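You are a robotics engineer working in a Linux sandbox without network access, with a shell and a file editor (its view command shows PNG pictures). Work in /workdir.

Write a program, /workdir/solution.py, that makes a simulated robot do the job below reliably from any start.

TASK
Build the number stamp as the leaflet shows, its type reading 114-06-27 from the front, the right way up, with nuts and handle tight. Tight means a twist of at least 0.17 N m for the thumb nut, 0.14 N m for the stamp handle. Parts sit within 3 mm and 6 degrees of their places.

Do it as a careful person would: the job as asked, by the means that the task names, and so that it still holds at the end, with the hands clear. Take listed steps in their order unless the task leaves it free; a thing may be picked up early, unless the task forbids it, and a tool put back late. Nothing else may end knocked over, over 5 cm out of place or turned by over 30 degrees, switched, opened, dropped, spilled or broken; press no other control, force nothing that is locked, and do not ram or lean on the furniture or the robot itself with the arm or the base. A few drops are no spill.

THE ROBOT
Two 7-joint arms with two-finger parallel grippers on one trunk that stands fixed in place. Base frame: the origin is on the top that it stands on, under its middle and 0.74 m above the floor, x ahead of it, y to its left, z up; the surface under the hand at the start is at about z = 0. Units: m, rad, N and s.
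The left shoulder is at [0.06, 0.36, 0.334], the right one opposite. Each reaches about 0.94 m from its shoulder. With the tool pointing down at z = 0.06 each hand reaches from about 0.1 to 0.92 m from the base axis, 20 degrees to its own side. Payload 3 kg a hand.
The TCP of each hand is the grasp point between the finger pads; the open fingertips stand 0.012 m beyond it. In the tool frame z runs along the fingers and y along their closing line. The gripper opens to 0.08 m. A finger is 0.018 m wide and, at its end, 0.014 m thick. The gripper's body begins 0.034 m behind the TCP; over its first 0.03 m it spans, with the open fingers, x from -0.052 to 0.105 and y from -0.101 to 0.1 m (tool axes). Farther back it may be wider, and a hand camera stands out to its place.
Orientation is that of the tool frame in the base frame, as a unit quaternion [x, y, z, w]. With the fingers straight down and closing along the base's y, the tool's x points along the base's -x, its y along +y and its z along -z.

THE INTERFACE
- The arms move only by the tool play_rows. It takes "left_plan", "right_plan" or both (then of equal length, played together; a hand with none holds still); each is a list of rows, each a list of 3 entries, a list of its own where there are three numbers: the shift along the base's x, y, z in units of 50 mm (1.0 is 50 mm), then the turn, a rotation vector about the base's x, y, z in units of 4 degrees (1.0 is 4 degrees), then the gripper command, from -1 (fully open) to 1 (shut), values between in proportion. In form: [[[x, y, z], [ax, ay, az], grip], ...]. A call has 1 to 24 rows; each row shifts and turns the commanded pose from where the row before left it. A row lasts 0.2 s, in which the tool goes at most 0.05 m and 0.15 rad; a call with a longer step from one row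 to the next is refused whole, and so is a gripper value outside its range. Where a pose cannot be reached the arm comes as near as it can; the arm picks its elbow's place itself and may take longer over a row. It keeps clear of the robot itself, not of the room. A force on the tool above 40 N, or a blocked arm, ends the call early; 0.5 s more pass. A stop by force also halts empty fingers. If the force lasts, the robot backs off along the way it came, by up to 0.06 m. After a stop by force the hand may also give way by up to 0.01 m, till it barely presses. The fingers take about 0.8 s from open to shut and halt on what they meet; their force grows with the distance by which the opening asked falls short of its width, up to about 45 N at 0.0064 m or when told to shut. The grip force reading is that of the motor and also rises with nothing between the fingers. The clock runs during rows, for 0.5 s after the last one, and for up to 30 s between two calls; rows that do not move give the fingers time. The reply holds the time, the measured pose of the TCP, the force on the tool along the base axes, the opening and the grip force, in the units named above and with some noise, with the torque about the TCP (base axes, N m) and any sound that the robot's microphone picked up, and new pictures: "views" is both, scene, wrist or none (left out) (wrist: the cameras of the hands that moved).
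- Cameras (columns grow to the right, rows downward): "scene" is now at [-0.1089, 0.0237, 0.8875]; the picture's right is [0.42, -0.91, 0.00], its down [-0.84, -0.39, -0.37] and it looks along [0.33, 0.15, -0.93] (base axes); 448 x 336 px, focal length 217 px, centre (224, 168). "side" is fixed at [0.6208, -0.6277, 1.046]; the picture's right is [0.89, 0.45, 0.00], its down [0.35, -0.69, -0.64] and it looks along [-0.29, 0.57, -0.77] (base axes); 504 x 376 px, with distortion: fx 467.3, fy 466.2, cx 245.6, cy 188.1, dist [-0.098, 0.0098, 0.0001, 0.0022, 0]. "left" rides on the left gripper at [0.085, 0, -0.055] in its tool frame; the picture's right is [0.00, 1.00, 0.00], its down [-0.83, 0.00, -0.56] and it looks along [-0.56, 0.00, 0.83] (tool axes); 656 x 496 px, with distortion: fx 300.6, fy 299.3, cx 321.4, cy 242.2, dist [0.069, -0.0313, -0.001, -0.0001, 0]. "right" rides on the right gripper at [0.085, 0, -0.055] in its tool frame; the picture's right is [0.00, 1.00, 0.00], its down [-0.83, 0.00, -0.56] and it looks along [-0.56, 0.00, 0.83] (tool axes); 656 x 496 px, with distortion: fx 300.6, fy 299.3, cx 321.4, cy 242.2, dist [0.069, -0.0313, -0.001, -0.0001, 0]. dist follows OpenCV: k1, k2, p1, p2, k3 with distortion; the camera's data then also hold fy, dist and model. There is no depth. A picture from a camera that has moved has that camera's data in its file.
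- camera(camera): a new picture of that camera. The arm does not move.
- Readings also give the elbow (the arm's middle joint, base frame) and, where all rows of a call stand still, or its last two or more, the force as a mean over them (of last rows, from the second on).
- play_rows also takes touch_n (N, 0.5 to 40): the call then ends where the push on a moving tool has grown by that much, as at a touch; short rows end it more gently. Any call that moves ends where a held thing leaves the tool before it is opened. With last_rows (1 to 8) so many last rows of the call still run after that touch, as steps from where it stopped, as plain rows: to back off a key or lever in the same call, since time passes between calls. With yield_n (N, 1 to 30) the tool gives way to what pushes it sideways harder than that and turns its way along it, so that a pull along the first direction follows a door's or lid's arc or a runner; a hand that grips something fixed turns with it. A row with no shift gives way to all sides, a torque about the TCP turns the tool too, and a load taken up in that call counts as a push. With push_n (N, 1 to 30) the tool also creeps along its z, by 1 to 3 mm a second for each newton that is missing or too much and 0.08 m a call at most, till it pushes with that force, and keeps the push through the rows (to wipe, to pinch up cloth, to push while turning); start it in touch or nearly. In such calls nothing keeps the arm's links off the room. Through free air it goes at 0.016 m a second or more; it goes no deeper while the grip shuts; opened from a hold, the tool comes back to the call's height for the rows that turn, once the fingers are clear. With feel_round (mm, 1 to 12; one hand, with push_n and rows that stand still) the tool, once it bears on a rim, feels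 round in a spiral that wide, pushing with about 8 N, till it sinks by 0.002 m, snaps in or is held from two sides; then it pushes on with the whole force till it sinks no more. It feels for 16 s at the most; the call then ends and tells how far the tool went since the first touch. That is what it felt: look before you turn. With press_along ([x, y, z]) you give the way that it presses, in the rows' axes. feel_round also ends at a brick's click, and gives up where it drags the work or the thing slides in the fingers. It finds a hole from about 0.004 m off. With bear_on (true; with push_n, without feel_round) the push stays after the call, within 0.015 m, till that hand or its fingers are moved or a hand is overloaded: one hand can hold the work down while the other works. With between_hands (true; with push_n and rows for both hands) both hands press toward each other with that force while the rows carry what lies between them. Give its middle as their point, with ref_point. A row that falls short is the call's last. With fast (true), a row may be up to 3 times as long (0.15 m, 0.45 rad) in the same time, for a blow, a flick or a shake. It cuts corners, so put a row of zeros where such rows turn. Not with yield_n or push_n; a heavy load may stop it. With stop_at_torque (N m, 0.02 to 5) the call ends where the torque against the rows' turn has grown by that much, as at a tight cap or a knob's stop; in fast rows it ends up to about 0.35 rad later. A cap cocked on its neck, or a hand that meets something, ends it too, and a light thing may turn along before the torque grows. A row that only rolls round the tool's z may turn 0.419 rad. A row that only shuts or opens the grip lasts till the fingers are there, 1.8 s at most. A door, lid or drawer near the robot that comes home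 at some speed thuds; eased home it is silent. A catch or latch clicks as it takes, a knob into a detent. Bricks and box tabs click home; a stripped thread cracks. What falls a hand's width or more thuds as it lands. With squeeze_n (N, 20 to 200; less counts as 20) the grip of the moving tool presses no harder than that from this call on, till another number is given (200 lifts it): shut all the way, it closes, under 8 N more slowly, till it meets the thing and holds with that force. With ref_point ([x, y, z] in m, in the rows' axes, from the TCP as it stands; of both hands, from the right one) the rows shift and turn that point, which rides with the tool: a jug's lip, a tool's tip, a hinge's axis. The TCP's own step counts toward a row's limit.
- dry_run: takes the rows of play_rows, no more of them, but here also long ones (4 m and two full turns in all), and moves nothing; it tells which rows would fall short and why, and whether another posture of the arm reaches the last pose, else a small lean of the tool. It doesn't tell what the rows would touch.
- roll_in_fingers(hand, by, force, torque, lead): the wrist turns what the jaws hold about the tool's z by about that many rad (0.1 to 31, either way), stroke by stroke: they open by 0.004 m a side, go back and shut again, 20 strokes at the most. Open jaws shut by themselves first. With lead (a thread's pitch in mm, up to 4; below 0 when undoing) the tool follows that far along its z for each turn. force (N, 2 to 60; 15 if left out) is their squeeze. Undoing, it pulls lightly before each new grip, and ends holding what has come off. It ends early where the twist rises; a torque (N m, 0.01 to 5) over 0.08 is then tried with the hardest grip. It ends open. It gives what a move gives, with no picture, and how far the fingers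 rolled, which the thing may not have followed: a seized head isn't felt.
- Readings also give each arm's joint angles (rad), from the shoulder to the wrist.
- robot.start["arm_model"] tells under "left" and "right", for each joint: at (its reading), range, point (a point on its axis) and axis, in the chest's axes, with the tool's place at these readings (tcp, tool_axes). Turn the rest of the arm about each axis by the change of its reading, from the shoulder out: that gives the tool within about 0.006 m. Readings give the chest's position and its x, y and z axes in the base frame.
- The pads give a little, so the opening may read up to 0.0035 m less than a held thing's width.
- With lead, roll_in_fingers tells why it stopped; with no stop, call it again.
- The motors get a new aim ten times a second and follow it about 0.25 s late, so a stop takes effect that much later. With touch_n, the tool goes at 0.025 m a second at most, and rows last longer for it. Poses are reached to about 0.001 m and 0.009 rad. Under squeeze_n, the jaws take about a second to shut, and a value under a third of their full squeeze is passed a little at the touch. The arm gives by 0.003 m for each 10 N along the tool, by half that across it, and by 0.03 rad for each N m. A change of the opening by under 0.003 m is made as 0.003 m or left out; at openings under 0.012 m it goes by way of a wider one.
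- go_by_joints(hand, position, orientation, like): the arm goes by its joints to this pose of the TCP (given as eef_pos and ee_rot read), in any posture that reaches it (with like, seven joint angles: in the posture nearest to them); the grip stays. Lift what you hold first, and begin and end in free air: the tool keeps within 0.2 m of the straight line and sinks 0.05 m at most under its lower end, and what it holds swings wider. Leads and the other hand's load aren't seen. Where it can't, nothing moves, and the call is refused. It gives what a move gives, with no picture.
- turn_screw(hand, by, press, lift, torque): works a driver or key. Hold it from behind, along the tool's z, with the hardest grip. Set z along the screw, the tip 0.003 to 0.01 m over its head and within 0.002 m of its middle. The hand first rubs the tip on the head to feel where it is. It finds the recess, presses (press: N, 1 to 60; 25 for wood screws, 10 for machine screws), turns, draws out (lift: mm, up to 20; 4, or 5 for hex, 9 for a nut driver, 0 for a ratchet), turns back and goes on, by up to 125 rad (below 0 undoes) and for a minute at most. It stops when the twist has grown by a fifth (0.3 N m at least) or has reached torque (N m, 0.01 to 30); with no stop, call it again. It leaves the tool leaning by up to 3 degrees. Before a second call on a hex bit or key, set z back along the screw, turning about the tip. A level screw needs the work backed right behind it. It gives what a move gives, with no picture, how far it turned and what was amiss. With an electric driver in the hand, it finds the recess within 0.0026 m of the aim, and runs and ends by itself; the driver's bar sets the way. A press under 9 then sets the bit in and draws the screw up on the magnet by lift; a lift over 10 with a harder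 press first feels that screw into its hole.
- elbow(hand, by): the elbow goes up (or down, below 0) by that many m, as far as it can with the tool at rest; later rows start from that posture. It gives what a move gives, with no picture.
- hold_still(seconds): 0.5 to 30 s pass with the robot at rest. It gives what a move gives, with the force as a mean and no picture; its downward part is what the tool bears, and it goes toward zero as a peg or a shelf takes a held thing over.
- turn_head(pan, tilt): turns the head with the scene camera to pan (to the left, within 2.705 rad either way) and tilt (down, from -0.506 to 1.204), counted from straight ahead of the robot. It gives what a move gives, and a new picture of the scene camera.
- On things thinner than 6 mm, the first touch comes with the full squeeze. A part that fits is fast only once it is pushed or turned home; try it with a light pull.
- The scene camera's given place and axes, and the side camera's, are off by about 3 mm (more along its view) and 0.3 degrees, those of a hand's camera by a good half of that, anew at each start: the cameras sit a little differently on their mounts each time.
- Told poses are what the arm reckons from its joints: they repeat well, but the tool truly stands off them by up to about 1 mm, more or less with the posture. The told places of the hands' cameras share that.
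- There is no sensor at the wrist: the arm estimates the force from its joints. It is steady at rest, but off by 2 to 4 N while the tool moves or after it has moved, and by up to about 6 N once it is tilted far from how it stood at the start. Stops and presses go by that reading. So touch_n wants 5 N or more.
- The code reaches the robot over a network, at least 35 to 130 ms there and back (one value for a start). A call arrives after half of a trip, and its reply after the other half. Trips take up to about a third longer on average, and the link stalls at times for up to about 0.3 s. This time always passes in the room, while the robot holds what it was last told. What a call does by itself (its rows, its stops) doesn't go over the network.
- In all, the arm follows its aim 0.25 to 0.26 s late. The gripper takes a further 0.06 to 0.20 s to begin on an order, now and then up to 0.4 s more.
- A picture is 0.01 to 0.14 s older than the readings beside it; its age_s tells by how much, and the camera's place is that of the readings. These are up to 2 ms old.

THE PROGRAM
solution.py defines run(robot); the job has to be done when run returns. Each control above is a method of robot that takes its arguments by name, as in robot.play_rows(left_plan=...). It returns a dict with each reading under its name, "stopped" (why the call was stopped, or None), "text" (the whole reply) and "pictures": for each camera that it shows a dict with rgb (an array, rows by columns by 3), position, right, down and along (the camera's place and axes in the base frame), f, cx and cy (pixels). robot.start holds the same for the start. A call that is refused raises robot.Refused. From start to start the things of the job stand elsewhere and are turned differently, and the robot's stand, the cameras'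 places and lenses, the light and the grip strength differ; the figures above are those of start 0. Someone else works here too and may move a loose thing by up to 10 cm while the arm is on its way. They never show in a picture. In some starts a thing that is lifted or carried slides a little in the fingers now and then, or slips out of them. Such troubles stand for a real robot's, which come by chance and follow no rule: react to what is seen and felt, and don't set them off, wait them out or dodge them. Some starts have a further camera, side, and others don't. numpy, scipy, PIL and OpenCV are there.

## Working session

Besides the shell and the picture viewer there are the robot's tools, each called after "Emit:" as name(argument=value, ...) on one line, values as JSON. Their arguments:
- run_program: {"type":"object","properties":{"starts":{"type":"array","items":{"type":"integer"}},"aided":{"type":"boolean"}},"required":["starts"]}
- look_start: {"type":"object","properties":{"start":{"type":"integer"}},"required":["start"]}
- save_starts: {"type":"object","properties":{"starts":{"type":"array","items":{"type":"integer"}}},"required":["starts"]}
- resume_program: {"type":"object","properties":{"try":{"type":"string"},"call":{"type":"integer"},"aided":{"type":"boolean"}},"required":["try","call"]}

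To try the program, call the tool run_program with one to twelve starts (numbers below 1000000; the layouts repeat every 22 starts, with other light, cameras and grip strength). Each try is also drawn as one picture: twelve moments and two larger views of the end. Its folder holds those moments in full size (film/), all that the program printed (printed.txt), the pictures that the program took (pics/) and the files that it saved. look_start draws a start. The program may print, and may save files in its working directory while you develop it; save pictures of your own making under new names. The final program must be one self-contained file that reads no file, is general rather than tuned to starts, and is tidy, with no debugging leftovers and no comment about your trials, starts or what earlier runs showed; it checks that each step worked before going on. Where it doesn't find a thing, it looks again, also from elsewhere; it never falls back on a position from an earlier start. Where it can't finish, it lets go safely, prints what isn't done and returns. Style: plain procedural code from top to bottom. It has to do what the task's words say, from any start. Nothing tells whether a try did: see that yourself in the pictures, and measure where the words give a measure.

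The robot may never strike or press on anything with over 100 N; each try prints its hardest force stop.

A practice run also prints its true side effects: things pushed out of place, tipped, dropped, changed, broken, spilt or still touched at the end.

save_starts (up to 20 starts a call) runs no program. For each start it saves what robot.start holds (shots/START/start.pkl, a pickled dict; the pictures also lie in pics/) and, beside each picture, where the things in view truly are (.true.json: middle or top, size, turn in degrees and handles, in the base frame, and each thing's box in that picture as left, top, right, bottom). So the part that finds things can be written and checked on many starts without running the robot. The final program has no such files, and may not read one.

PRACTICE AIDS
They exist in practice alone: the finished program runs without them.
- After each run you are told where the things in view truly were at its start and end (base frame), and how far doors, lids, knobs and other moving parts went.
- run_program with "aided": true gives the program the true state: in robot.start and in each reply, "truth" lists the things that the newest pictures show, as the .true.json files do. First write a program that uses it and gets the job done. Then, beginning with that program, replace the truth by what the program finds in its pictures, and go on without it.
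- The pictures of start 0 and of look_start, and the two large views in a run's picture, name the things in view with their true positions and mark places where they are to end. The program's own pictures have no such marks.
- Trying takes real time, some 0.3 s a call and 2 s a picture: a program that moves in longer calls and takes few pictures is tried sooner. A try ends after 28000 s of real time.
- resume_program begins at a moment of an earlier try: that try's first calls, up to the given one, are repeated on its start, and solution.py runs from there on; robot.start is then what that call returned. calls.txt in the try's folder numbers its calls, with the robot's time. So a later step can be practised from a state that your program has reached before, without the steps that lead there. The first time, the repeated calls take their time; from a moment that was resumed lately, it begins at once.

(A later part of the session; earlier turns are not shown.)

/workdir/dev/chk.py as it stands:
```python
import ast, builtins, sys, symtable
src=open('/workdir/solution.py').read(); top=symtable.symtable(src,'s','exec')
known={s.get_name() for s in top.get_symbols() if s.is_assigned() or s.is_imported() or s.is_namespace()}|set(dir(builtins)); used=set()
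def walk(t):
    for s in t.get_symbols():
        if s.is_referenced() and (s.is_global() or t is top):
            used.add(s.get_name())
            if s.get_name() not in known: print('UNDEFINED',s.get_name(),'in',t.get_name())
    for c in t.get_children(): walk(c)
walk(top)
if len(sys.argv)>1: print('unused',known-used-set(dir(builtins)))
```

View /tmp/m.png

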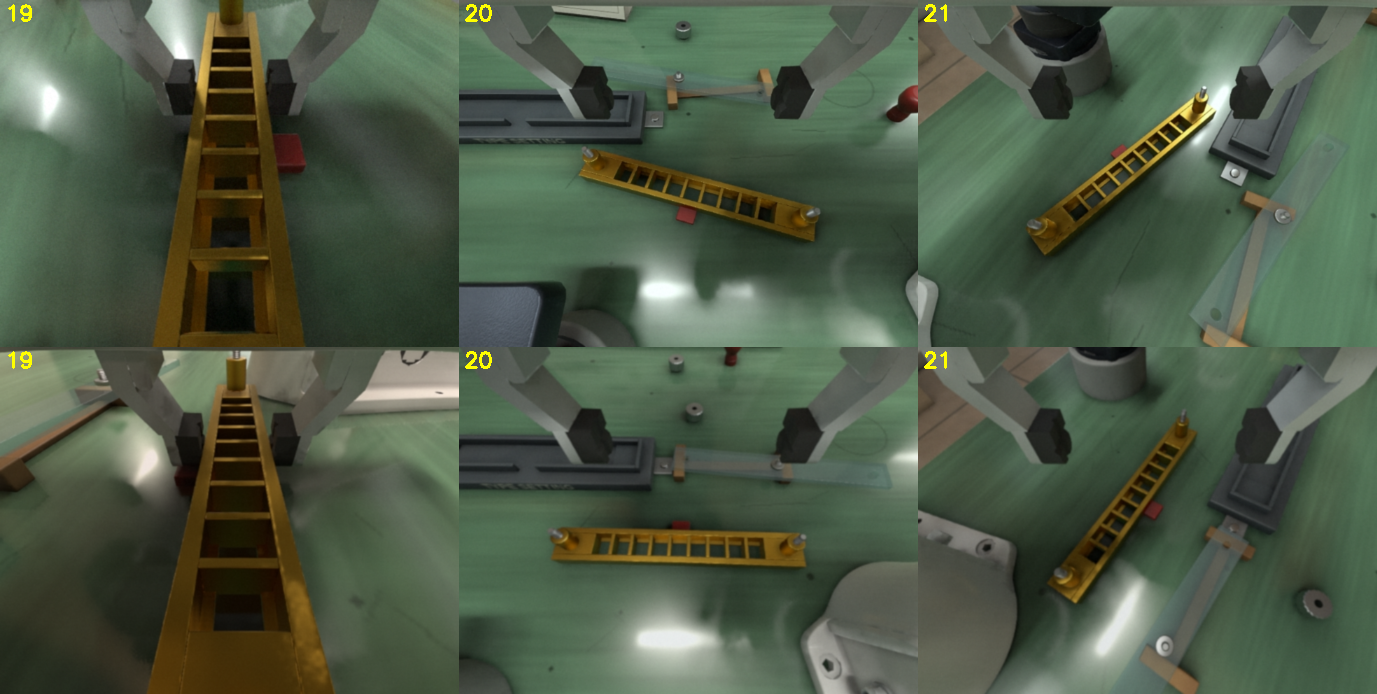

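```bash
cd /workdir/dev && ls && wc -l p*.py dbg.py && cat mk.sh && cat p1_base.py p2_motion.py
```

```text
chk.py
dbg.py
dl.py
e1.py
e2.py
e3.py
e4.py
e5.py
explib.py
fitcol.py
geo.py
kin0.py
kin1.py
lib.py
mk.sh
mont.py
p1_base.py
p2_motion.py
p3_vision.py
p4_parts.py
p5_find.py
p6_plan.py
p7_do.py
p8_hand.py
p9_job.py
resid.py
show.py
sm.sh
t1.py
t10.py
t11.py
t12.py
t13.py
t14.py
t15.py
t16.py
t17.py
t18.py
t19.py
t2.py
t20.py
t21.py
t22.py
t23.py
t24.py
t25.py
t26.py
t27.py
t28.py
t29.py
t3.py
t30.py
t31.py
t32.py
t33.py
t34.py
t35.py
t36.py
t37.py
t38.py
t4.py
t5.py
t6.py
t7.py
t8.py
t9.py
top.py
tr.sh
vis0.py
vw.py
x1.py
x10.py
x11.py
x2.py
x3.py
x4.py
x5.py
x6.py
x7.py
x8.py
x9.py
xlib.py
xs.py
  213 p1_base.py
  231 p2_motion.py
  153 p3_vision.py
  149 p4_parts.py
  167 p5_find.py
  165 p6_plan.py
  124 p7_do.py
  217 p8_hand.py
  107 p9_job.py
   50 dbg.py
 1576 total
cd /workdir/dev; cat p1_base.py p2_motion.py p3_vision.py p4_parts.py p5_find.py p6_plan.py p7_do.py p8_hand.py "$@" > ../solution.py; python chk.py
"""Builds the number stamp: frame into the jig, nine type, cover, two thumb nuts, handle.

Lengths are in mm and angles in rad. A pose is a 4 x 4 matrix; a box is the matrix that maps the
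cube from -1 to 1 onto it. A part's x runs along its length and its -y points to its front.
"""
import itertools

import cv2
import numpy as np
from numpy.linalg import inv, norm
from scipy.interpolate import CubicSpline
from scipy.sparse.csgraph import dijkstra
from scipy.spatial.transform import Rotation

state = {}


# ---------------------------------------------------------------- geometry

def spin(axis, angles):
    c, s = np.cos(angles), np.sin(angles)
    i, j = (axis + 1) % 3, (axis + 2) % 3
    M = np.zeros(np.shape(angles) + (4, 4)) + np.eye(4)
    M[..., i, i] = M[..., j, j] = c
    M[..., j, i], M[..., i, j] = s, -s
    return M


def place(x=0.0, y=0.0, z=0.0, yaw=0.0):
    T = spin(2, yaw)
    T[:3, 3] = x, y, z
    return T


def nudge(step):
    """The pose made of a shift and a rotation vector."""
    T = place(*step[:3])
    T[:3, :3] = Rotation.from_rotvec(step[3:]).as_matrix()
    return T


def difference(start, goal):
    """The shift and the rotation vector, in base axes, that lead from one pose to another."""
    turn = Rotation.from_matrix(goal[:3, :3] @ start[:3, :3].T).as_rotvec()
    return goal[:3, 3] - start[:3, 3], turn


def carry(T, points):
    return np.asarray(points, float) @ T[:3, :3].T + T[:3, 3]


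def yaw_of(T):
    return np.arctan2(T[1, 0], T[0, 0])


def lean_of(T):
    return np.arccos(np.clip(T[2, 2], -1, 1))


def raised(T, height):
    return place(z=height) @ T


def boxes(*spans):
    """Boxes from spans given as x0, x1, y0, y1, z0, z1."""
    ends = np.array(spans, float).reshape(-1, 3, 2)
    M = np.zeros((len(ends), 4, 4)) + np.eye(4)
    M[:, :3, 3] = ends.mean(2)
    M[:, [0, 1, 2], [0, 1, 2]] = np.abs(np.diff(ends)[..., 0]) / 2
    return M


def corners(solids):
    cube = np.array(list(itertools.product((-1, 1), (-1, 1), (-1, 1), (1,))), float)
    return (cube @ np.swapaxes(solids, -1, -2))[..., :3]


def lowest(solids):
    return (solids[..., 2, 3] - np.abs(solids[..., 2, :3]).sum(-1)).min(-1)


def point_gap(points, solids):
    """Each point's distance from the nearest box."""
    gap = np.full(points.shape[:-1], np.inf)
    for solid in solids:
        half = norm(solid[:3, :3], axis=0)
        outside = np.maximum(np.abs((points - solid[:3, 3]) @ (solid[:3, :3] / half)) - half, 0)
        gap = np.minimum(gap, norm(outside, axis=-1))
    return gap


def box_gap(moving, solids, enough=30.0):
    """For each set of moving boxes, its least separation from the fixed boxes, up to enough."""
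    flat = moving.reshape(-1, 4, 4)
    gap = np.full(len(flat), enough)
    reach = norm(flat[:, :3, :3], axis=(1, 2))
    for solid in solids:
        near = point_gap(flat[:, :3, 3], [solid]) < reach + enough
        A = np.swapaxes(flat[near, :3, :3], 1, 2)
        B = np.broadcast_to(solid[:3, :3].T, A.shape)
        axes = np.concatenate([A, B, np.cross(A[:, :, None], B[:, None] + 1e-6).reshape(-1, 9, 3)], 1)
        axes = axes / (norm(axes, axis=2, keepdims=True) + 1e-12)
        apart = np.abs(axes @ (flat[near, :3, 3] - solid[:3, 3])[..., None])[..., 0]
        apart -= np.abs(axes @ np.swapaxes(np.concatenate([A, B], 1), 1, 2)).sum(2)
        gap[near] = np.minimum(gap[near], apart.max(1))
    return gap.reshape(moving.shape[:-2]).min(-1)


# ---------------------------------------------------------------- the arms

OTHER = {"left": "right", "right": "left"}
MIRROR = {"left": -1.0, "right": 1.0}
JOINT_MIN = np.array([-2.862, -1.728, -2.862, 0.105, -2.862, -0.576, -3.648])
JOINT_MAX = np.array([2.862, 1.728, 2.862, 3.037, 2.862, 3.124, 2.077])
PARKED = np.array([0.0, -0.9, 0.0, 1.9, 0.0, 1.7, -0.3])
UPPER_ARM, ELBOW, FOREARM, WRIST, TOOL = 316.0, 82.5, 384.0, 88.0, 207.0
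FINGERTIP = 12.0
DOWN = spin(1, np.pi)
BALLS = np.array([  # link, x, y, z, radius
    (0, 0, -75, 0, 56), (0, 0, -25, -40, 60), (0, 0, 0, -110, 60), (0, 0, 0, -170, 60),
    (1, 0, 30, 0, 56), (1, 0, 80, 0, 56), (1, 0, 20, 60, 60), (1, 0, 0, 120, 60), (1, 0, 0, 170, 60),
    (2, 0, 0, -80, 60), (2, 80, 45, 0, 62), (3, 0, -45, 0, 62), (3, -80, 0, 80, 60),
    (4, 0, 0, -220, 60), (4, 0, 50, -180, 45), (4, 0, 80, -130, 35), (4, 0, 90, -80, 35),
    (4, 0, 30, 0, 55), (4, 0, 82, 0, 50), (5, 0, -9, 0, 50), (5, -85, 0, -35, 47), (5, -85, 0, 5, 47),
    (6, 0, 0, -137, 47), (6, 0, 0, -75, 45), (6, 0, 65, -105, 36), (6, 0, -65, -105, 36),
    (6, 0, 75, -60, 30), (6, 0, -75, -60, 30), (6, 82, 0, -60, 30), (6, 0, 38, -10, 22), (6, 0, -38, -10, 22)])
LINK, RADIUS = BALLS[:, 0], BALLS[:, 4]
MAST = np.array([(0, 0, 35, 55), (0, 0, 95, 45), (-60, 0, 110, 35), (25, 0, 110, 32)]
                + [(20 - 0.21 * z, 0, z, 24) for z in range(150, 900, 40)])


def shoulder(hand):
    return np.array([60.0, -360.0 * MIRROR[hand], 334.0])


def link_poses(hand, Q):
    """The poses of the seven links for each row of joint angles; the last one is the tool's."""
    Q = np.atleast_2d(Q)
    steps = [shoulder(hand), (0, 0, 0), (0, 0, UPPER_ARM), (ELBOW, 0, 0), (-ELBOW, 0, FOREARM), (0, 0, 0),
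             (-WRIST, 0, TOOL)]
    T, chain = np.eye(4), []
    for k, step in enumerate(steps):
        T = T @ place(*step) @ (spin(1, Q[:, k]) if k % 2 else spin(2, MIRROR[hand] * Q[:, k]))
        chain.append(T)
    return np.stack(chain, 1)


def postures(hand, T):
    """All joint angles that put the tool at a pose, sampled over the last joint's range."""
    s = MIRROR[hand]
    q7 = np.linspace(JOINT_MIN[6], JOINT_MAX[6], 160)
    wrist = T @ spin(2, -s * q7) @ place(WRIST, 0, -TOOL)
    reach = np.einsum("nji,nj->ni", wrist[:, :3, :3], wrist[:, :3, 3] - shoulder(hand))
    upper, fore = np.hypot(UPPER_ARM, ELBOW), np.hypot(FOREARM, ELBOW)
    with np.errstate(invalid="ignore"):
        q4 = np.arccos(((reach ** 2).sum(1) - upper ** 2 - fore ** 2) / (2 * upper * fore))
        q4 += np.arctan2(ELBOW, UPPER_ARM) + np.arctan2(ELBOW, FOREARM)
        seen = spin(1, -q4)[:, :3, :3] @ [ELBOW, 0, UPPER_ARM] + [-ELBOW, 0, FOREARM]
        spread = np.arccos(seen[:, 2] / np.hypot(reach[:, 0], reach[:, 2]))
    found = []
    for bend, flip in itertools.product((1, -1), (1, -1)):
        q6 = (bend * spread - np.arctan2(reach[:, 0], reach[:, 2]) + 1.5) % (2 * np.pi) - 1.5
        w = np.einsum("nij,nj->ni", spin(1, q6)[:, :3, :3], reach) * np.sign(seen[:, :1])
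        q5 = np.arctan2(-w[:, 1], w[:, 0])
        R = wrist @ spin(1, -q6) @ spin(2, -q5) @ spin(1, -q4)
        q1 = np.arctan2(flip * R[:, 1, 2], flip * R[:, 0, 2])
        q2 = flip * np.arccos(np.clip(R[:, 2, 2], -1, 1))
        q3 = np.arctan2(flip * R[:, 2, 1], -flip * R[:, 2, 0])
        found.append(np.stack([s * q1, q2, s * q3, q4, s * q5, q6, q7], 1))
    Q = np.concatenate(found)
    return Q[np.all((Q > JOINT_MIN + 0.02) & (Q < JOINT_MAX - 0.02), axis=1)]


def ball_centres(links):
    own = links[:, LINK]
    return np.einsum("nkij,kj->nki", own[..., :3, :3], BALLS[:, 1:4]) + own[..., :3, 3]


def foot_balls(hand):
    x, y, _ = shoulder(hand)
    return np.array([(x, y, 50, 80), (x - 90, y, 50, 75)])


def arm_balls(hand, q):
    return np.vstack([np.c_[ball_centres(link_poses(hand, q))[0], RADIUS], foot_balls(hand)])


def ball_gap(centres, radii, others):
    gaps = norm(centres[:, :, None] - others[..., None, :, :3], axis=3) - radii[:, None] - others[..., None, :, 3]
    return gaps.min((1, 2))


def arm_room(hand, Q, solids, other_q=PARKED):
    """By how much each posture exceeds the distances to keep from the robot, the bench and the boxes."""
    centres = ball_centres(link_poses(hand, Q))
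    outer, inner, arm = LINK >= 4, LINK <= 1, (LINK >= 2) & (BALLS[:, 3] < -100) | (LINK >= 2) & (LINK <= 5)
    own = np.concatenate([centres[:, inner], np.broadcast_to(RADIUS[inner, None], (len(centres), inner.sum(), 1))], 2)
    return np.min([
        ball_gap(centres[:, ~inner], RADIUS[~inner], arm_balls(OTHER[hand], other_q)) - 42,
        ball_gap(centres[:, ~inner], RADIUS[~inner], MAST) - 20,
        ball_gap(centres[:, outer], RADIUS[outer], own) - 28,
        ball_gap(centres[:, outer], RADIUS[outer], foot_balls(hand)) - 15,
        (np.minimum(point_gap(centres[:, arm], solids), centres[:, arm, 2]) - RADIUS[arm]).min(1) - 15], axis=0)


def finger_boxes(opening, stroke=0.0, margin=0.0):
    """The room that the fingers take from an opening on to one that is wider by the stroke."""
    return boxes(*[(-width - margin, width + margin, s * opening / 2, s * ((opening + stroke) / 2 + thickness + margin), z0, z1)
                   for s in (1, -1)
                   for width, thickness, z0, z1 in ((9, 15, -7, FINGERTIP), (10.5, 22, -17, -7), (12, 28, -34, -17))])


BODY = boxes((-26, 26, -102, 102, -130, -34), (-53, 45, -45, 45, -130, -43), (45, 107, -22, 22, -95, -46))


# ---------------------------------------------------------------- moving

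LOOSE_TOP = 50.0  # whatever lies on the bench is lower than this
ROOM = boxes((670, 900, -1200, 1200, -100, 1200), (-300, 900, 800, 1200, 0, 290), (-300, 900, -1200, -800, 0, 290))
UNSEEN_LEAFLET = boxes((360, 720, -700, 700, 0, 272))


def call(name, **arguments):
    """Calls the robot and keeps its reply. A part that has left the fingers is noted as missing there."""
    reading = state["reading"] = getattr(state["robot"], name)(**arguments)
    for hand, (part, in_hand) in list(state["held"].items()):
        if opening(hand) < 2 or "held thing" in (reading["stopped"] or ""):
            trace("LOST", part, opening(hand), tool_pose(hand)[:3, 3])
            state["missing"][part] = tool_pose(hand) @ in_hand
            del state["held"][hand]
    return reading


def tool_pose(hand):
    T = place(*1000 * np.array(state["reading"][hand + "_eef_pos"]))
    T[:3, :3] = Rotation.from_quat(state["reading"][hand + "_ee_rot"]).as_matrix()
    return T


def joints(hand):
    return np.array(state["reading"][hand + "_joint angles"], float)


def opening(hand):
    return 1000 * state["reading"][hand + "_opening"]


def rows_to(hand, goal, pace):
    shift, turn = difference(tool_pose(hand), goal)
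    count = int(max(1, np.ceil(norm(shift) / pace), np.ceil(norm(turn) / 0.12)))
    return [[list(shift / count / 50), list(np.degrees(turn) / count / 4), state["grip"][hand]]] * count


def glide(hand, goal, pace=20.0, **options):
    """Moves the tool straight to a pose, by pace mm a row. Tells whether nothing stopped it."""
    rows = rows_to(hand, goal, pace)
    for first in range(0, len(rows), 24):
        if call("play_rows", **{hand + "_plan": rows[first:first + 24]}, **options)["stopped"]:
            return False
    return True


def in_reach(hand, rows):
    return "fall short" not in state["robot"].dry_run(**{hand + "_plan": rows[:24]})["text"]


def stand(hand, count, **options):
    return call("play_rows", **{hand + "_plan": [[[0, 0, 0], [0, 0, 0], state["grip"][hand]]] * count}, **options)


def set_jaws(hand, width, **options):
    state["grip"][hand] = float(np.clip(1 - width / 40, -1, 1))
    stand(hand, 2, **options)


def obstacles(*left_out):
    solids = [ROOM] if "leaflet" in state["places"] else [ROOM, UNSEEN_LEAFLET]
    solids += [T @ shape(name)["solids"] for name, T in state["places"].items() if name not in left_out]
    return np.concatenate(solids)


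def tool_solids(hand):
    solids = [BODY, finger_boxes(opening(hand))]
    if hand in state["held"]:
        name, in_hand = state["held"][hand]
        solids.append(in_hand @ shape(name)["solids"])
    return np.concatenate(solids)


def roomy_postures(hand, T, solids):
    """The postures at a pose that keep their distances, and what each costs."""
    Q = postures(hand, T)
    elbow = link_poses(hand, Q)[:, 3]
    cramped = np.maximum(0.45 - np.minimum(Q - JOINT_MIN, JOINT_MAX - Q), 0)
    cost = (np.abs(elbow[:, 2, 1]) + 5 * (cramped ** 2).sum(1) + 0.1 * np.abs(Q[:, 2])
            + 0.5 * np.maximum(np.abs(Q[:, 4]) - 1.6, 0) + (650 - elbow[:, 2, 3]) / 400)
    order = np.argsort(cost)[:90:2]
    Q, cost = Q[order], cost[order]
    room = arm_room(hand, Q, solids) if len(Q) else cost
    return Q[room > -8], (cost + 0.03 * np.maximum(25 - room, 0) + 0.15 * np.maximum(6 - room, 0))[room > -8]


def postures_along(hand, poses, solids):
    """The roomy postures at the first pose from which the arm can go on through the others, with their costs."""
    Q, cost = roomy_postures(hand, poses[0], solids)
    if len(Q) and len(poses) > 1:
        onward, onward_cost = postures_along(hand, poses[1:], solids)
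        apart = np.abs(Q[:, None] - onward).max(2)
        cost = (cost + np.where(apart < 0.7, onward_cost + apart, np.inf).min(1, initial=np.inf)) / 2
    return Q[cost < np.inf], cost[cost < np.inf]


def detour(Q, q):
    """What it costs to go from one posture to another."""
    return ((Q - q) ** 2) @ [0.06, 0.06, 0.06, 0.06, 0.1, 0.1, 0.01]


def clearances(hand, Q, solids):
    """For each posture, what is spare over the bench, beside the boxes, from the robot, for the arm and in a long part's tilt."""
    tools, carried = link_poses(hand, Q)[:, 6], tool_solids(hand)
    moving = tools[:, None] @ carried
    robot = np.vstack([MAST, arm_balls(OTHER[hand], joints(OTHER[hand])), arm_balls(hand, PARKED)[[2, 3, -2, -1]]])
    robot_seen = np.einsum("nij,kj->nki", inv(tools)[:, :3], np.c_[robot[:, :3], np.ones(len(robot))])
    name, in_hand = state["held"].get(hand, (None, np.eye(4)))
    return np.array([lowest(moving) - LOOSE_TOP - 8, box_gap(moving, solids) - 15,
                     (point_gap(robot_seen, carried) - robot[:, 3]).min(1) - 15,
                     arm_room(hand, Q, solids, joints(OTHER[hand])),
                     ((tools @ in_hand)[:, 2, 2] - 0.93) * 200 * (name in ("frame", "cover"))])


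def leg_is_free(hand, q0, q1, solids):
    """Whether the straight way through joint space keeps as clear of everything as its ends do."""
    Q = np.linspace(q0, q1, 4 + int(np.abs(q1 - q0).max() / 0.04))
    points = link_poses(hand, Q)[:, 6, :3, 3]
    if norm(points - np.linspace(points[0], points[-1], len(Q)), axis=1).max() > 170:
        return False
    if points[:, 2].min() < min(points[0, 2], points[-1, 2]) - 35:
        return False
    return all(room.min() >= min(0, room[0] - 3, room[-1] - 3) for room in clearances(hand, Q, solids))


def waypoints(hand, start, goal, solids):
    """Postures through which a route might lead: above its ends, in the open and scattered between."""
    found = [[swing, -0.3, 0, 2.25, 0, 1.19, start[6] + share * (goal[6] - start[6])]
             for swing, share in itertools.product((-0.5, 0.2, 0.8), (0, 0.5, 1))]
    for q in (start, goal):
        T = link_poses(hand, q)[0, 6]
        for shift in ((0, 0, 40), (0, 0, 100), (0, 0, 180), (60, 0, 60), (80, 0, 150), (-60, 0, 150)):
            Q = postures(hand, place(*shift) @ T)
            found += list(Q[np.argsort(norm(Q - q, axis=1))[:1]])
    T = link_poses(hand, start)[0, 6]
    shift, turn = difference(T, link_poses(hand, goal)[0, 6])
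    for share, way_round in itertools.product((0.25, 0.5, 0.75), (turn, turn - 2 * np.pi * turn / (norm(turn) + 1e-9))):
        Q = postures(hand, place(*T[:3, 3] + share * shift) @ nudge(np.r_[0, 0, 20, share * way_round]) @ place(*-T[:3, 3]) @ T)
        found += list(Q[np.argsort(norm(Q - start - share * (goal - start), axis=1))[:1]])
    chance = np.random.default_rng(0)
    scattered = start + chance.uniform(0, 1, (400, 1)) * (goal - start) + chance.normal(0, 0.3, (400, 7))
    scattered = np.clip(scattered, JOINT_MIN + 0.1, JOINT_MAX - 0.1)
    Q = np.vstack([found, scattered[link_poses(hand, scattered)[:, 6, 2, 3] > 130]])
    return Q[clearances(hand, Q, solids).min(0) > -4][:70]


def free_route(hand, goal, barred):
    """The shortest chain of free legs to a posture, leaving out the legs that are barred, or None."""
    start, solids = joints(hand), obstacles()
    if not barred and leg_is_free(hand, start, goal, solids):
        return [goal]
    nodes = np.vstack([start, goal, waypoints(hand, start, goal, solids)])
    heights = link_poses(hand, nodes)[:, 6, 2, 3] / 1000
    lengths = np.abs(nodes[:, None] - nodes).max(2) + 0.5 + heights + heights[:, None]
    for a, b in barred:
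        lengths[np.ix_(norm(nodes - a, axis=1) < 0.15, norm(nodes - b, axis=1) < 0.15)] = np.inf
    free = set()
    for _ in range(400):
        before, route = dijkstra(lengths, indices=0, return_predecessors=True)[1], [1]
        if before[1] < 0:
            break
        while route[0]:
            route.insert(0, before[route[0]])
        for leg in zip(route, route[1:]):
            if leg not in free and not leg_is_free(hand, *nodes[list(leg)], solids):
                lengths[leg] = np.inf
                break
            free.add(leg)
        else:
            return nodes[route[1:]]
    return None


def swing(hand, q):
    """Goes one leg by the joints. What the robot refuses is gone in halves, and a short rest by rows."""
    T = link_poses(hand, q)[0, 6]
    try:
        return not call("go_by_joints", hand=hand, position=list(T[:3, 3] / 1000), like=list(q),
                        orientation=list(Rotation.from_matrix(T[:3, :3]).as_quat()))["stopped"]
    except state["robot"].Refused as why:
        trace("refused", hand, joints(hand).round(2), q.round(2), tool_pose(hand)[:3, 3].round(), T[:3, 3].round(), str(why)[-40:])
    if np.abs(q - joints(hand)).max() > 0.5:
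        return swing(hand, (joints(hand) + q) / 2) and swing(hand, q)
    return in_reach(hand, rows_to(hand, T, 20)) and glide(hand, T) and np.abs(q - joints(hand)).max() < 0.5


def travel(hand, goal):
    """Takes the arm to these joint angles round all that is known. Tells whether it got there."""
    if goal is not PARKED and state["parked"][OTHER[hand]] is False:
        park(OTHER[hand])
    state["parked"][hand] = False
    barred = []
    for _ in range(3):
        route = free_route(hand, goal, barred)
        if route is None:
            trace("no route", hand, joints(hand).round(2), goal.round(2))
            return False
        for q in route:
            if not swing(hand, q):
                barred.append((joints(hand), q))
                break
        else:
            return True
        if state["reading"]["stopped"]:
            break
    return False


def go_to(hand, T):
    Q, cost = roomy_postures(hand, T, obstacles())
    if not len(Q) or box_gap(T @ tool_solids(hand), obstacles()) < 15:
        return False
    return travel(hand, Q[np.argmin(cost + detour(Q, joints(hand)) / 2)])


def rise(hand, height=LOOSE_TOP + 14):
    """Lifts the tool straight up till it and what it holds are above this height and clear of all else."""
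    T = tool_pose(hand)
    lifts = np.arange(0.0, 130, 5)
    moving = np.array([raised(T, lift) for lift in lifts])[:, None] @ tool_solids(hand)
    clear = (lowest(moving) >= height) & (box_gap(moving, obstacles()) >= 12)
    if not clear[0]:
        glide(hand, raised(T, lifts[clear.argmax()] if clear.any() else 80), 15.0)


def park(hand):
    rise(hand)
    state["parked"][hand] = travel(hand, PARKED)
```

```bash
cd /workdir/dev && cat p3_vision.py p4_parts.py
```

```text
# ---------------------------------------------------------------- pictures

CAMERA = np.array([[0, -0.8264, -0.5631, 85], [1, 0, 0, 0], [0, -0.5631, 0.8264, -55], [0, 0, 0, 1]])


def make_view(hand, picture, tool, gap, arms):
    """A picture with its camera's pose and a mask of the pixels that the robot itself leaves free."""
    axes = np.array([picture["right"], picture["down"], picture["along"]]).T
    tool = tool.copy()
    tool[:3, :3] = Rotation.from_matrix(axes @ CAMERA[:3, :3].T).as_matrix()
    view = {"hand": hand, "tool": tool, "gap": gap, "eye": tool @ state["mount"][hand] @ CAMERA,
            "image": cv2.GaussianBlur(np.asarray(picture["rgb"], np.float32), (0, 0), 0.6),
            "focal": np.array([picture["f"], picture.get("fy", picture["f"])]),
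            "centre": np.array([picture["cx"], picture["cy"]]), "dist": picture.get("dist", np.zeros(5)),
            "held": {name: tool @ in_hand for name, in_hand in filter(None, [state["held"].get(hand)])}}
    free = np.zeros(view["image"].shape[:2], np.uint8)
    free[4:-4, 4:-4] = 1
    outlines = []
    for s in (1, -1):
        pad = corners(boxes((-8, 9, s * (gap / 2 + 0.3), s * (gap / 2 + 14.5), -7, 9)))[0]
        neck = corners(boxes((-10, 10, s * (gap / 2 + 8), s * (gap / 2 + 16), -6.5, -5)))[0]
        root = corners(boxes((-13, 13, s * (gap / 2 + 8), s * (gap / 2 + 28), -45, -25)))[0]
        outlines += [carry(tool, pad), carry(tool, np.vstack([neck, root]))]
    round_about = np.array([d for d in itertools.product((-1, 0, 1), repeat=3) if any(d)], float)
    round_about /= norm(round_about, axis=1, keepdims=True)
    own = arm_balls(hand, arms[hand])[np.r_[LINK <= 3, True, True]]
    for *centre, radius in np.vstack([MAST, own, arm_balls(OTHER[hand], arms[OTHER[hand]])]):
        if carry(inv(view["eye"]), centre)[2] > radius + 20:
            outlines.append(centre + radius * round_about)
    for outline in outlines:
        cv2.fillConvexPoly(free, cv2.convexHull(np.round(project(view, outline)).astype(np.int32)), 0)
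    view["free"] = cv2.erode(free, np.ones((3, 3), np.uint8))
    return view


def look(hand):
    picture = state["robot"].camera(camera=hand)["pictures"][hand]
    return make_view(hand, picture, tool_pose(hand), opening(hand), {h: joints(h) for h in OTHER})


def project(view, points):
    seen = carry(inv(view["eye"]), points)
    x, y = np.moveaxis(seen[..., :2] / np.maximum(seen[..., 2:], 1), -1, 0)
    k1, k2, p1, p2 = view["dist"][:4]
    r = np.minimum(x * x + y * y, 2.4)
    bend = 1 + k1 * r + k2 * r * r
    u, v = x * bend + p2 * (r + 2 * x * x) + 2 * p1 * x * y, y * bend + p1 * (r + 2 * y * y) + 2 * p2 * x * y
    pixels = np.stack([u, v], -1) * view["focal"] + view["centre"]
    return np.where(seen[..., 2:] > 15, np.clip(pixels, -9000, 9000), -9000)


def sample(image, pixels, way=cv2.INTER_LINEAR):
    grid = pixels.reshape(len(pixels), -1, 2).astype(np.float32)
    return cv2.remap(image, grid[..., 0], grid[..., 1], way).reshape(pixels.shape[:-1] + image.shape[2:])


def is_free(view, pixels):
    return sample(view["free"], pixels, cv2.INTER_NEAREST) > 0


def covered(points, eye, solids):
    """Whether a box stands between each point and the eye."""
    hidden = np.zeros(len(points), bool)
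    for solid in solids:
        half = norm(solid[:3, :3], axis=0)
        axes = solid[:3, :3] / half
        start, way = (points - solid[:3, 3]) @ axes, (eye - points) @ axes + 1e-9
        near, far = (0.2 - half - start) / way, (half - 0.2 - start) / way
        hidden |= np.maximum(np.minimum(near, far).max(1), 0) < np.minimum(np.maximum(near, far).min(1), 1)
    return hidden


def line(start, end, spacing=3.0):
    """Points along an edge, each with the edge's direction."""
    start, way = np.array(start, float), np.subtract(end, start)
    count = max(2, int(norm(way) / spacing))
    return np.c_[start + np.outer((np.arange(count) + 1) / (count + 1), way), np.tile(way / norm(way), (count, 1))]


def rectangle(x0, x1, y0, y1, z, spacing=3.0):
    ends = [(x0, y0, z), (x1, y0, z), (x1, y1, z), (x0, y1, z)]
    return np.vstack([line(ends[k - 1], ends[k], spacing) for k in range(4)])


def ring(x, z, radius, count):
    a = np.arange(count) * 2 * np.pi / count
    return np.c_[x + radius * np.cos(a), radius * np.sin(a), z + 0 * a, -np.sin(a), np.cos(a), 0 * a]


def edge_profiles(view, T, edges, reach):
    """For each edge point: its pixel, its normal, the colour steps across it and how it moves with the pose."""
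    def pixels_at(pose, shift=0.0):
        return project(view, carry(pose, edges[:, :3] + shift * edges[:, 3:]))
    pixels = pixels_at(T)
    along = pixels_at(T, 0.1) - pixels
    along /= norm(along, axis=1, keepdims=True) + 1e-9
    normal = along[:, ::-1] * [-1, 1]
    across = np.arange(-reach - 1, reach + 1.01, 0.5)
    grid = (pixels[:, None, None] + across[:, None, None] * normal[:, None, None]
            + np.array([-1.5, 0, 1.5])[:, None] * along[:, None, None])
    colours = 16 * np.sqrt(np.maximum(sample(view["image"], grid, cv2.INTER_CUBIC).mean(2), 0) + 10)
    steps = norm(colours[:, 2:] - colours[:, :-2], axis=2)
    steps *= is_free(view, grid[:, 1:-1, 1])
    motion = np.stack([((pixels_at(T @ nudge(1e-3 * unit)) - pixels) * normal).sum(1) * 1e3 for unit in np.eye(6)], 1)
    return steps, motion


def gather(views, T, edges_of, reach):
    found = [edge_profiles(view, T, edges, reach) for view in views for edges in [edges_of(view, T)] if len(edges)]
    return [np.concatenate(part) for part in zip(*found)] if found else (np.zeros((0, int(4 * reach) + 3)), np.zeros((0, 6)))


def search(views, T, edges_of, play):
    """The pose within the play (rows of steps in the part's axes) whose edges meet most colour steps."""
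    _, motion = gather(views, T, edges_of, 1)
    if len(motion) < 8:
        return T
    widths = np.percentile(np.abs(motion @ play.T), 90, axis=0)
    reach = int(min(widths.sum() + 3, 70))
    steps, motion = gather(views, T, edges_of, reach)
    steps = steps / (steps + 6)
    steps = cv2.GaussianBlur(steps, (0, 1), 1.2) - cv2.GaussianBlur(steps, (0, 1), 6)
    pick = np.linspace(0, len(steps) - 1, min(len(steps), 500)).astype(int)
    grain = max(1.5, (np.prod(2 * widths + 1) / 12000) ** (1 / len(play)))
    shares = np.array(list(itertools.product(*[np.linspace(-1, 1, 2 * int(np.ceil(w / grain)) + 1) for w in widths])))
    index = np.clip(np.rint(2 * (shares @ play @ motion[pick].T + reach) + 1), 0, steps.shape[1] - 1).astype(int)
    score = steps[pick, index].sum(1) * (1 - 0.08 * (shares ** 2).mean(1))
    return T @ nudge(shares[score.argmax()] @ play)


def refine(views, T, edges_of, play):
    """Draws the edges onto the nearest colour steps. Gives the pose and the share of edge points that found one."""
    moved, met = np.zeros(len(play)), 0.0
    for reach in (4, 3, 2, 2):
        steps, motion = gather(views, T, edges_of, reach)
        if len(steps) < 8:
            return T, 0.0
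        across = np.arange(-reach, reach + 0.01, 0.5)
        peaks = np.where((steps[:, 1:-1] >= steps[:, :-2]) & (steps[:, 1:-1] > steps[:, 2:]), steps[:, 1:-1], 0)
        best = (peaks * np.exp(-(across / reach) ** 2)).argmax(1)
        before, top, after = (steps[np.arange(len(steps)), best + k] for k in range(3))
        offset = across[best] + 0.25 * (before - after) / np.minimum(before - 2 * top + after, -1e-6)
        strength = np.where(peaks.max(1) > 2.5, np.minimum(top / 10, 1), 0)
        offset = np.clip(offset, -reach, reach)
        J, step = motion @ play.T, np.zeros(len(play))
        for _ in range(8):
            weight = strength / (1 + ((offset - J @ step) / (0.3 * reach)) ** 2)
            step = np.linalg.solve(J.T @ (weight[:, None] * J) + 2 * np.eye(len(play)), J.T @ (weight * offset) - 2 * moved)
        T, moved = T @ nudge(step @ play), moved + step
        met = np.mean(np.minimum(2 * strength, 1) * (np.abs(offset - J @ step) < 0.9))
    return T, met


# ---------------------------------------------------------------- the parts

STUD, PITCH = 100.0, 18.0
FINGER_EDGES = [((9.1, 1.5, 8.75), (9.3, 8.0, 8.7)), ((8.66, 9.35, 7.0), (8.72, 9.33, -7.5)),
                ((-7.45, 1.5, -6.45), (-7.68, 7.0, -6.48)), ((7.86, 7.94, -6.22), (-6.14, 7.92, -6.23)),
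                ((8.61, 14.38, 6.5), (8.68, 14.42, -5.5)), ((-9.4, 9.87, -9.6), (-10.11, 15.45, -19.28)),
                ((8.98, 17.26, -8.75), (9.73, 21.93, -16.93))]
BULB = [(8.6, 16), (11.9, 20), (14.3, 24.5), (14.75, 29), (14.4, 33), (12.5, 35.5), (10.6, 36)]


def turned(x, profile, count):
    """Rings (x, radius, z, normal) of the round surface that a smooth profile of (radius, z) sweeps."""
    curve = CubicSpline(np.arange(len(profile)), profile)
    along = np.linspace(0, len(profile) - 1, count)
    return np.c_[np.full(count, x), curve(along), curve(along, 1)[:, ::-1] * [1, -1]]


def silhouette(rings, eye):
    """The points, with directions, where the sight from an eye grazes a round surface."""
    x, radius, z, outward, upward = rings.T
    bearing, far = np.arctan2(eye[1], eye[0] - x), np.hypot(eye[1], eye[0] - x)
    cosine = (radius - upward * (eye[2] - z) / np.maximum(outward, 1e-6)) / np.maximum(far, 1e-6)
    found = []
    for s in (1, -1):
        a = bearing + s * np.arccos(np.clip(cosine, -1, 1))
        points = np.c_[x + radius * np.cos(a), radius * np.sin(a), z]
        ways = np.cross(eye - points, np.c_[outward * np.cos(a), outward * np.sin(a), upward])
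        found.append(np.c_[points, ways / norm(ways, axis=1, keepdims=True)][np.abs(cosine) < 1])
    return np.vstack(found)


def outline(spans, edges, skin=(), screens=None):
    """A part's boxes, its sharp edges, its round surfaces and the boxes that hide what lies behind them."""
    return {"solids": boxes(*spans), "edges": np.vstack(edges), "skin": np.vstack([np.zeros((0, 5)), *skin]),
            "screens": boxes(*(spans if screens is None else screens))}


def jig_shape():
    spans = [(-129.5, 129.5, -34, 34, 0, 13.8), (-118.5, 118.5, 16.9, 20.2, 0, 23.7), (-152, 152, -11.5, 11.5, 0, 4)]
    edges = [rectangle(-129.3, 129.3, -33.9, 33.9, 13.8, 4), rectangle(-129.5, 129.5, -34, 34, 0, 6)]
    for s in (1, -1):
        spans += [(s * 10.6, s * 118.5, -20.2, -16.9, 0, 23.7), (s * 115, s * 118.5, -20.2, 20.2, 0, 23.7),
                  (s * 88, s * 115, -16.9, 16.9, 0, 16.8), (s * 137, s * 147, -5, 5, 0, 7)]
        edges += [line((s * 88.1, -16.9, 16.8), (s * 88.1, 16.9, 16.8)), line((s * 152, -11.5, 3), (s * 152, 11.5, 3))]
        edges += [line((s * 130, y, 3), (s * 152, y, 3)) for y in (-11.5, 11.5)]
        for x, y in ((118.5, 20.2), (115, 16.9)):
            edges += [line((0, y, 23.6), (s * x, y, 23.6), 4), line((s * 10.6, -y, 23.6), (s * x, -y, 23.6), 4),
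                      line((s * x, -y, 23.6), (s * x, y, 23.6), 2)]
    return outline(spans, edges)


def frame_shape():
    spans = [(-114, 114, -16, 16, 0, 14.8), (-9, 9, -30, -16, 0, 6)]
    edges = [rectangle(-114, 114, -16, 16, 14.7), rectangle(-114, 114, -16, 16, 0, 5), rectangle(-9, 9, -30, -15, 5.8, 2)]
    edges += [rectangle(k * PITCH - 7.5, k * PITCH + 7.5, -10.5, 10.5, 14.7) for k in range(-4, 5)]
    skin, screens = [], list(spans)
    for x in (-STUD, STUD):
        spans += [(x - 7.3, x + 7.3, -7.3, 7.3, 0, 33.2), (x - 3, x + 3, -3, 3, 0, 46)]
        screens += [(x - 5.3, x + 5.3, -5.3, 5.3, 0, 33.2), (x - 2.2, x + 2.2, -2.2, 2.2, 0, 45)]
        edges += [ring(x, 33.2, 7.2, 16), ring(x, 46, 2.1, 8)]
        skin += [turned(x, [(7.3, 17), (7.3, 32)], 7), turned(x, [(3, 35), (3, 44)], 6)]
    return outline(spans, edges, skin, screens)


def type_shape():
    edges = [rectangle(-6.1, 6.1, -8.75, 8.75, 36, 1.2), rectangle(-7, 7, -10, 10, 4.9, 1.5), rectangle(-5, 5, -6, 6, 0, 2)]
    edges += [line((x, y, 5), (x, y, 35), 2.5) for x in (-6.9, 6.9) for y in (-9.9, 9.9)]
    return outline([(-7, 7, -10, 10, 0, 36)], edges, screens=[(-7, 7, -10, 10, 4.9, 36), (-5, 5, -6, 6, 0, 5)])


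def cover_shape():
    edges = [rectangle(-114, 114, -15, 15, 5.5), rectangle(-114, 114, -15, 15, 0.5, 6), ring(0, 8.4, 6.4, 32),
             ring(-STUD, 5.5, 3.5, 16), ring(STUD, 5.5, 3.5, 16)]
    return outline([(-114, 114, -15, 15, 0, 5.5), (-6.5, 6.5, -6.5, 6.5, 0, 8.4), (-3, 3, -3, 3, 0, 15)], edges,
                   screens=[(-114, 114, -15, 15, 0.5, 5.5)])


def leaflet_shape():
    board = place(y=-96.5) @ spin(0, -0.47) @ boxes((-210, 210, 0, 5, 0, 297))
    part = outline([(-210, 210, -96, 97, 0, 3), (-210, 210, -20, 97, 0, 150)], [line((-210, -96.5, 2), (210, -96.5, 2), 6)]
                   + [line((x, -96.5, 2), (x, 38, 265), 6) for x in (-210, 210)])
    return {**part, "solids": np.concatenate([part["solids"], board]), "screens": board}


SHAPES = {
    "jig": jig_shape(), "frame": frame_shape(), "type": type_shape(), "cover": cover_shape(), "leaflet": leaflet_shape(),
    "rack": outline([(-90, 90, -80, 80, 0, 16)], [rectangle(-90, 90, -80, 80, 16, 5), rectangle(-90, 90, -80, 80, 0, 8)]),
    "rest": outline([(-66, -54, -23, 23, 0, 12), (54, 66, -23, 23, 0, 12), (-54, 54, -5, 5, 0, 4)],
                    [rectangle(-66, -54, -23, 23, 12), rectangle(54, 66, -23, 23, 12), rectangle(-54, 54, -5, 5, 4)]),
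    "nut": outline([(-11.5, 11.5, -11.5, 11.5, 0, 15)], [ring(0, 15, 11.1, 48), ring(0, 15, 3.3, 32)], screens=[(-8, 8, -8, 8, 0, 15)]),
    "handle": outline([(-9, 9, -9, 9, 0, 18), (-15, 15, -15, 15, 18, 36)], [ring(0, 0, 9, 32)], [turned(0, BULB, 60), turned(0, [(9, 1), (9, 9)], 6)],
                      [(-6.4, 6.4, -6.4, 6.4, 0, 10), (-7, 7, -7, 7, 19, 34), (-9.5, 9.5, -9.5, 9.5, 25, 33)]),
}


def kind(name):
    return name.split()[0]


def shape(name):
    return SHAPES[kind(name)]


def edges_in_sight(name):
    """Gives the function that lists which of a part's edges a view shows when the part has a pose."""
    part = shape(name)

    def edges_of(view, T):
        eye = carry(inv(T), view["eye"][:3, 3])
        edges = np.vstack([part["edges"], silhouette(part["skin"], eye)])
        edges = edges[is_free(view, project(view, carry(T, edges[:, :3]))) & ~covered(edges[:, :3], eye, part["screens"])]
        others = [P @ shape(other)["screens"] for other, P in {**state["places"], **view["held"]}.items()
                  if other != name and other != "cover" and norm(P[:3, 3] - T[:3, 3]) < 330]
        return edges[~covered(carry(T, edges[:, :3]), view["eye"][:3, 3], np.concatenate([boxes()] + others))]
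    return edges_of


def play_about(T, pivot, sizes):
    """Steps of these sizes along and about a pivot pose's axes, written in the axes of the part at T."""
    local = inv(T) @ pivot
    shifts = np.c_[local[:3, :3].T, np.zeros((3, 3))]
    turns = np.c_[np.cross(local[:3, 3], local[:3, :3].T), local[:3, :3].T]
    return (np.vstack([shifts, turns]) * np.array(sizes)[:, None])[np.nonzero(sizes)]


def fit(name, views, T, wide, fine, pivot=None):
    """Fits a part to views: a search over the wide play, then a refinement within the fine one."""
    edges_of = edges_in_sight(name)
    if pivot is None:
        pivot = place(*T[:3, 3], yaw_of(T))
    if any(wide):
        T = search(views, T, edges_of, play_about(T, pivot, wide))
    return refine(views, T, edges_of, play_about(T, pivot, fine))


def finger_edges(view, _):
    half = [0, view["gap"] / 2, 0]
    return np.vstack([line(np.add(a, half) * [1, s, 1], np.add(b, half) * [1, s, 1], 1.2)
                      for s in (1, -1) for a, b in FINGER_EDGES])


def camera_mount(views):
    """How the camera sits on its mount, found from where its own fingers show, and how well they fit."""
    bare = [{**view, "eye": CAMERA, "free": np.ones_like(view["free"])} for view in views]
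    T = search(bare, np.eye(4), finger_edges, np.diag([4.5, 4.5, 5.5, 0, 0, 0])[:3])
    T, met = refine(bare, T, finger_edges, np.diag([2, 2, 2, 0.003, 0.003, 0.003]))
    return inv(T), met
```

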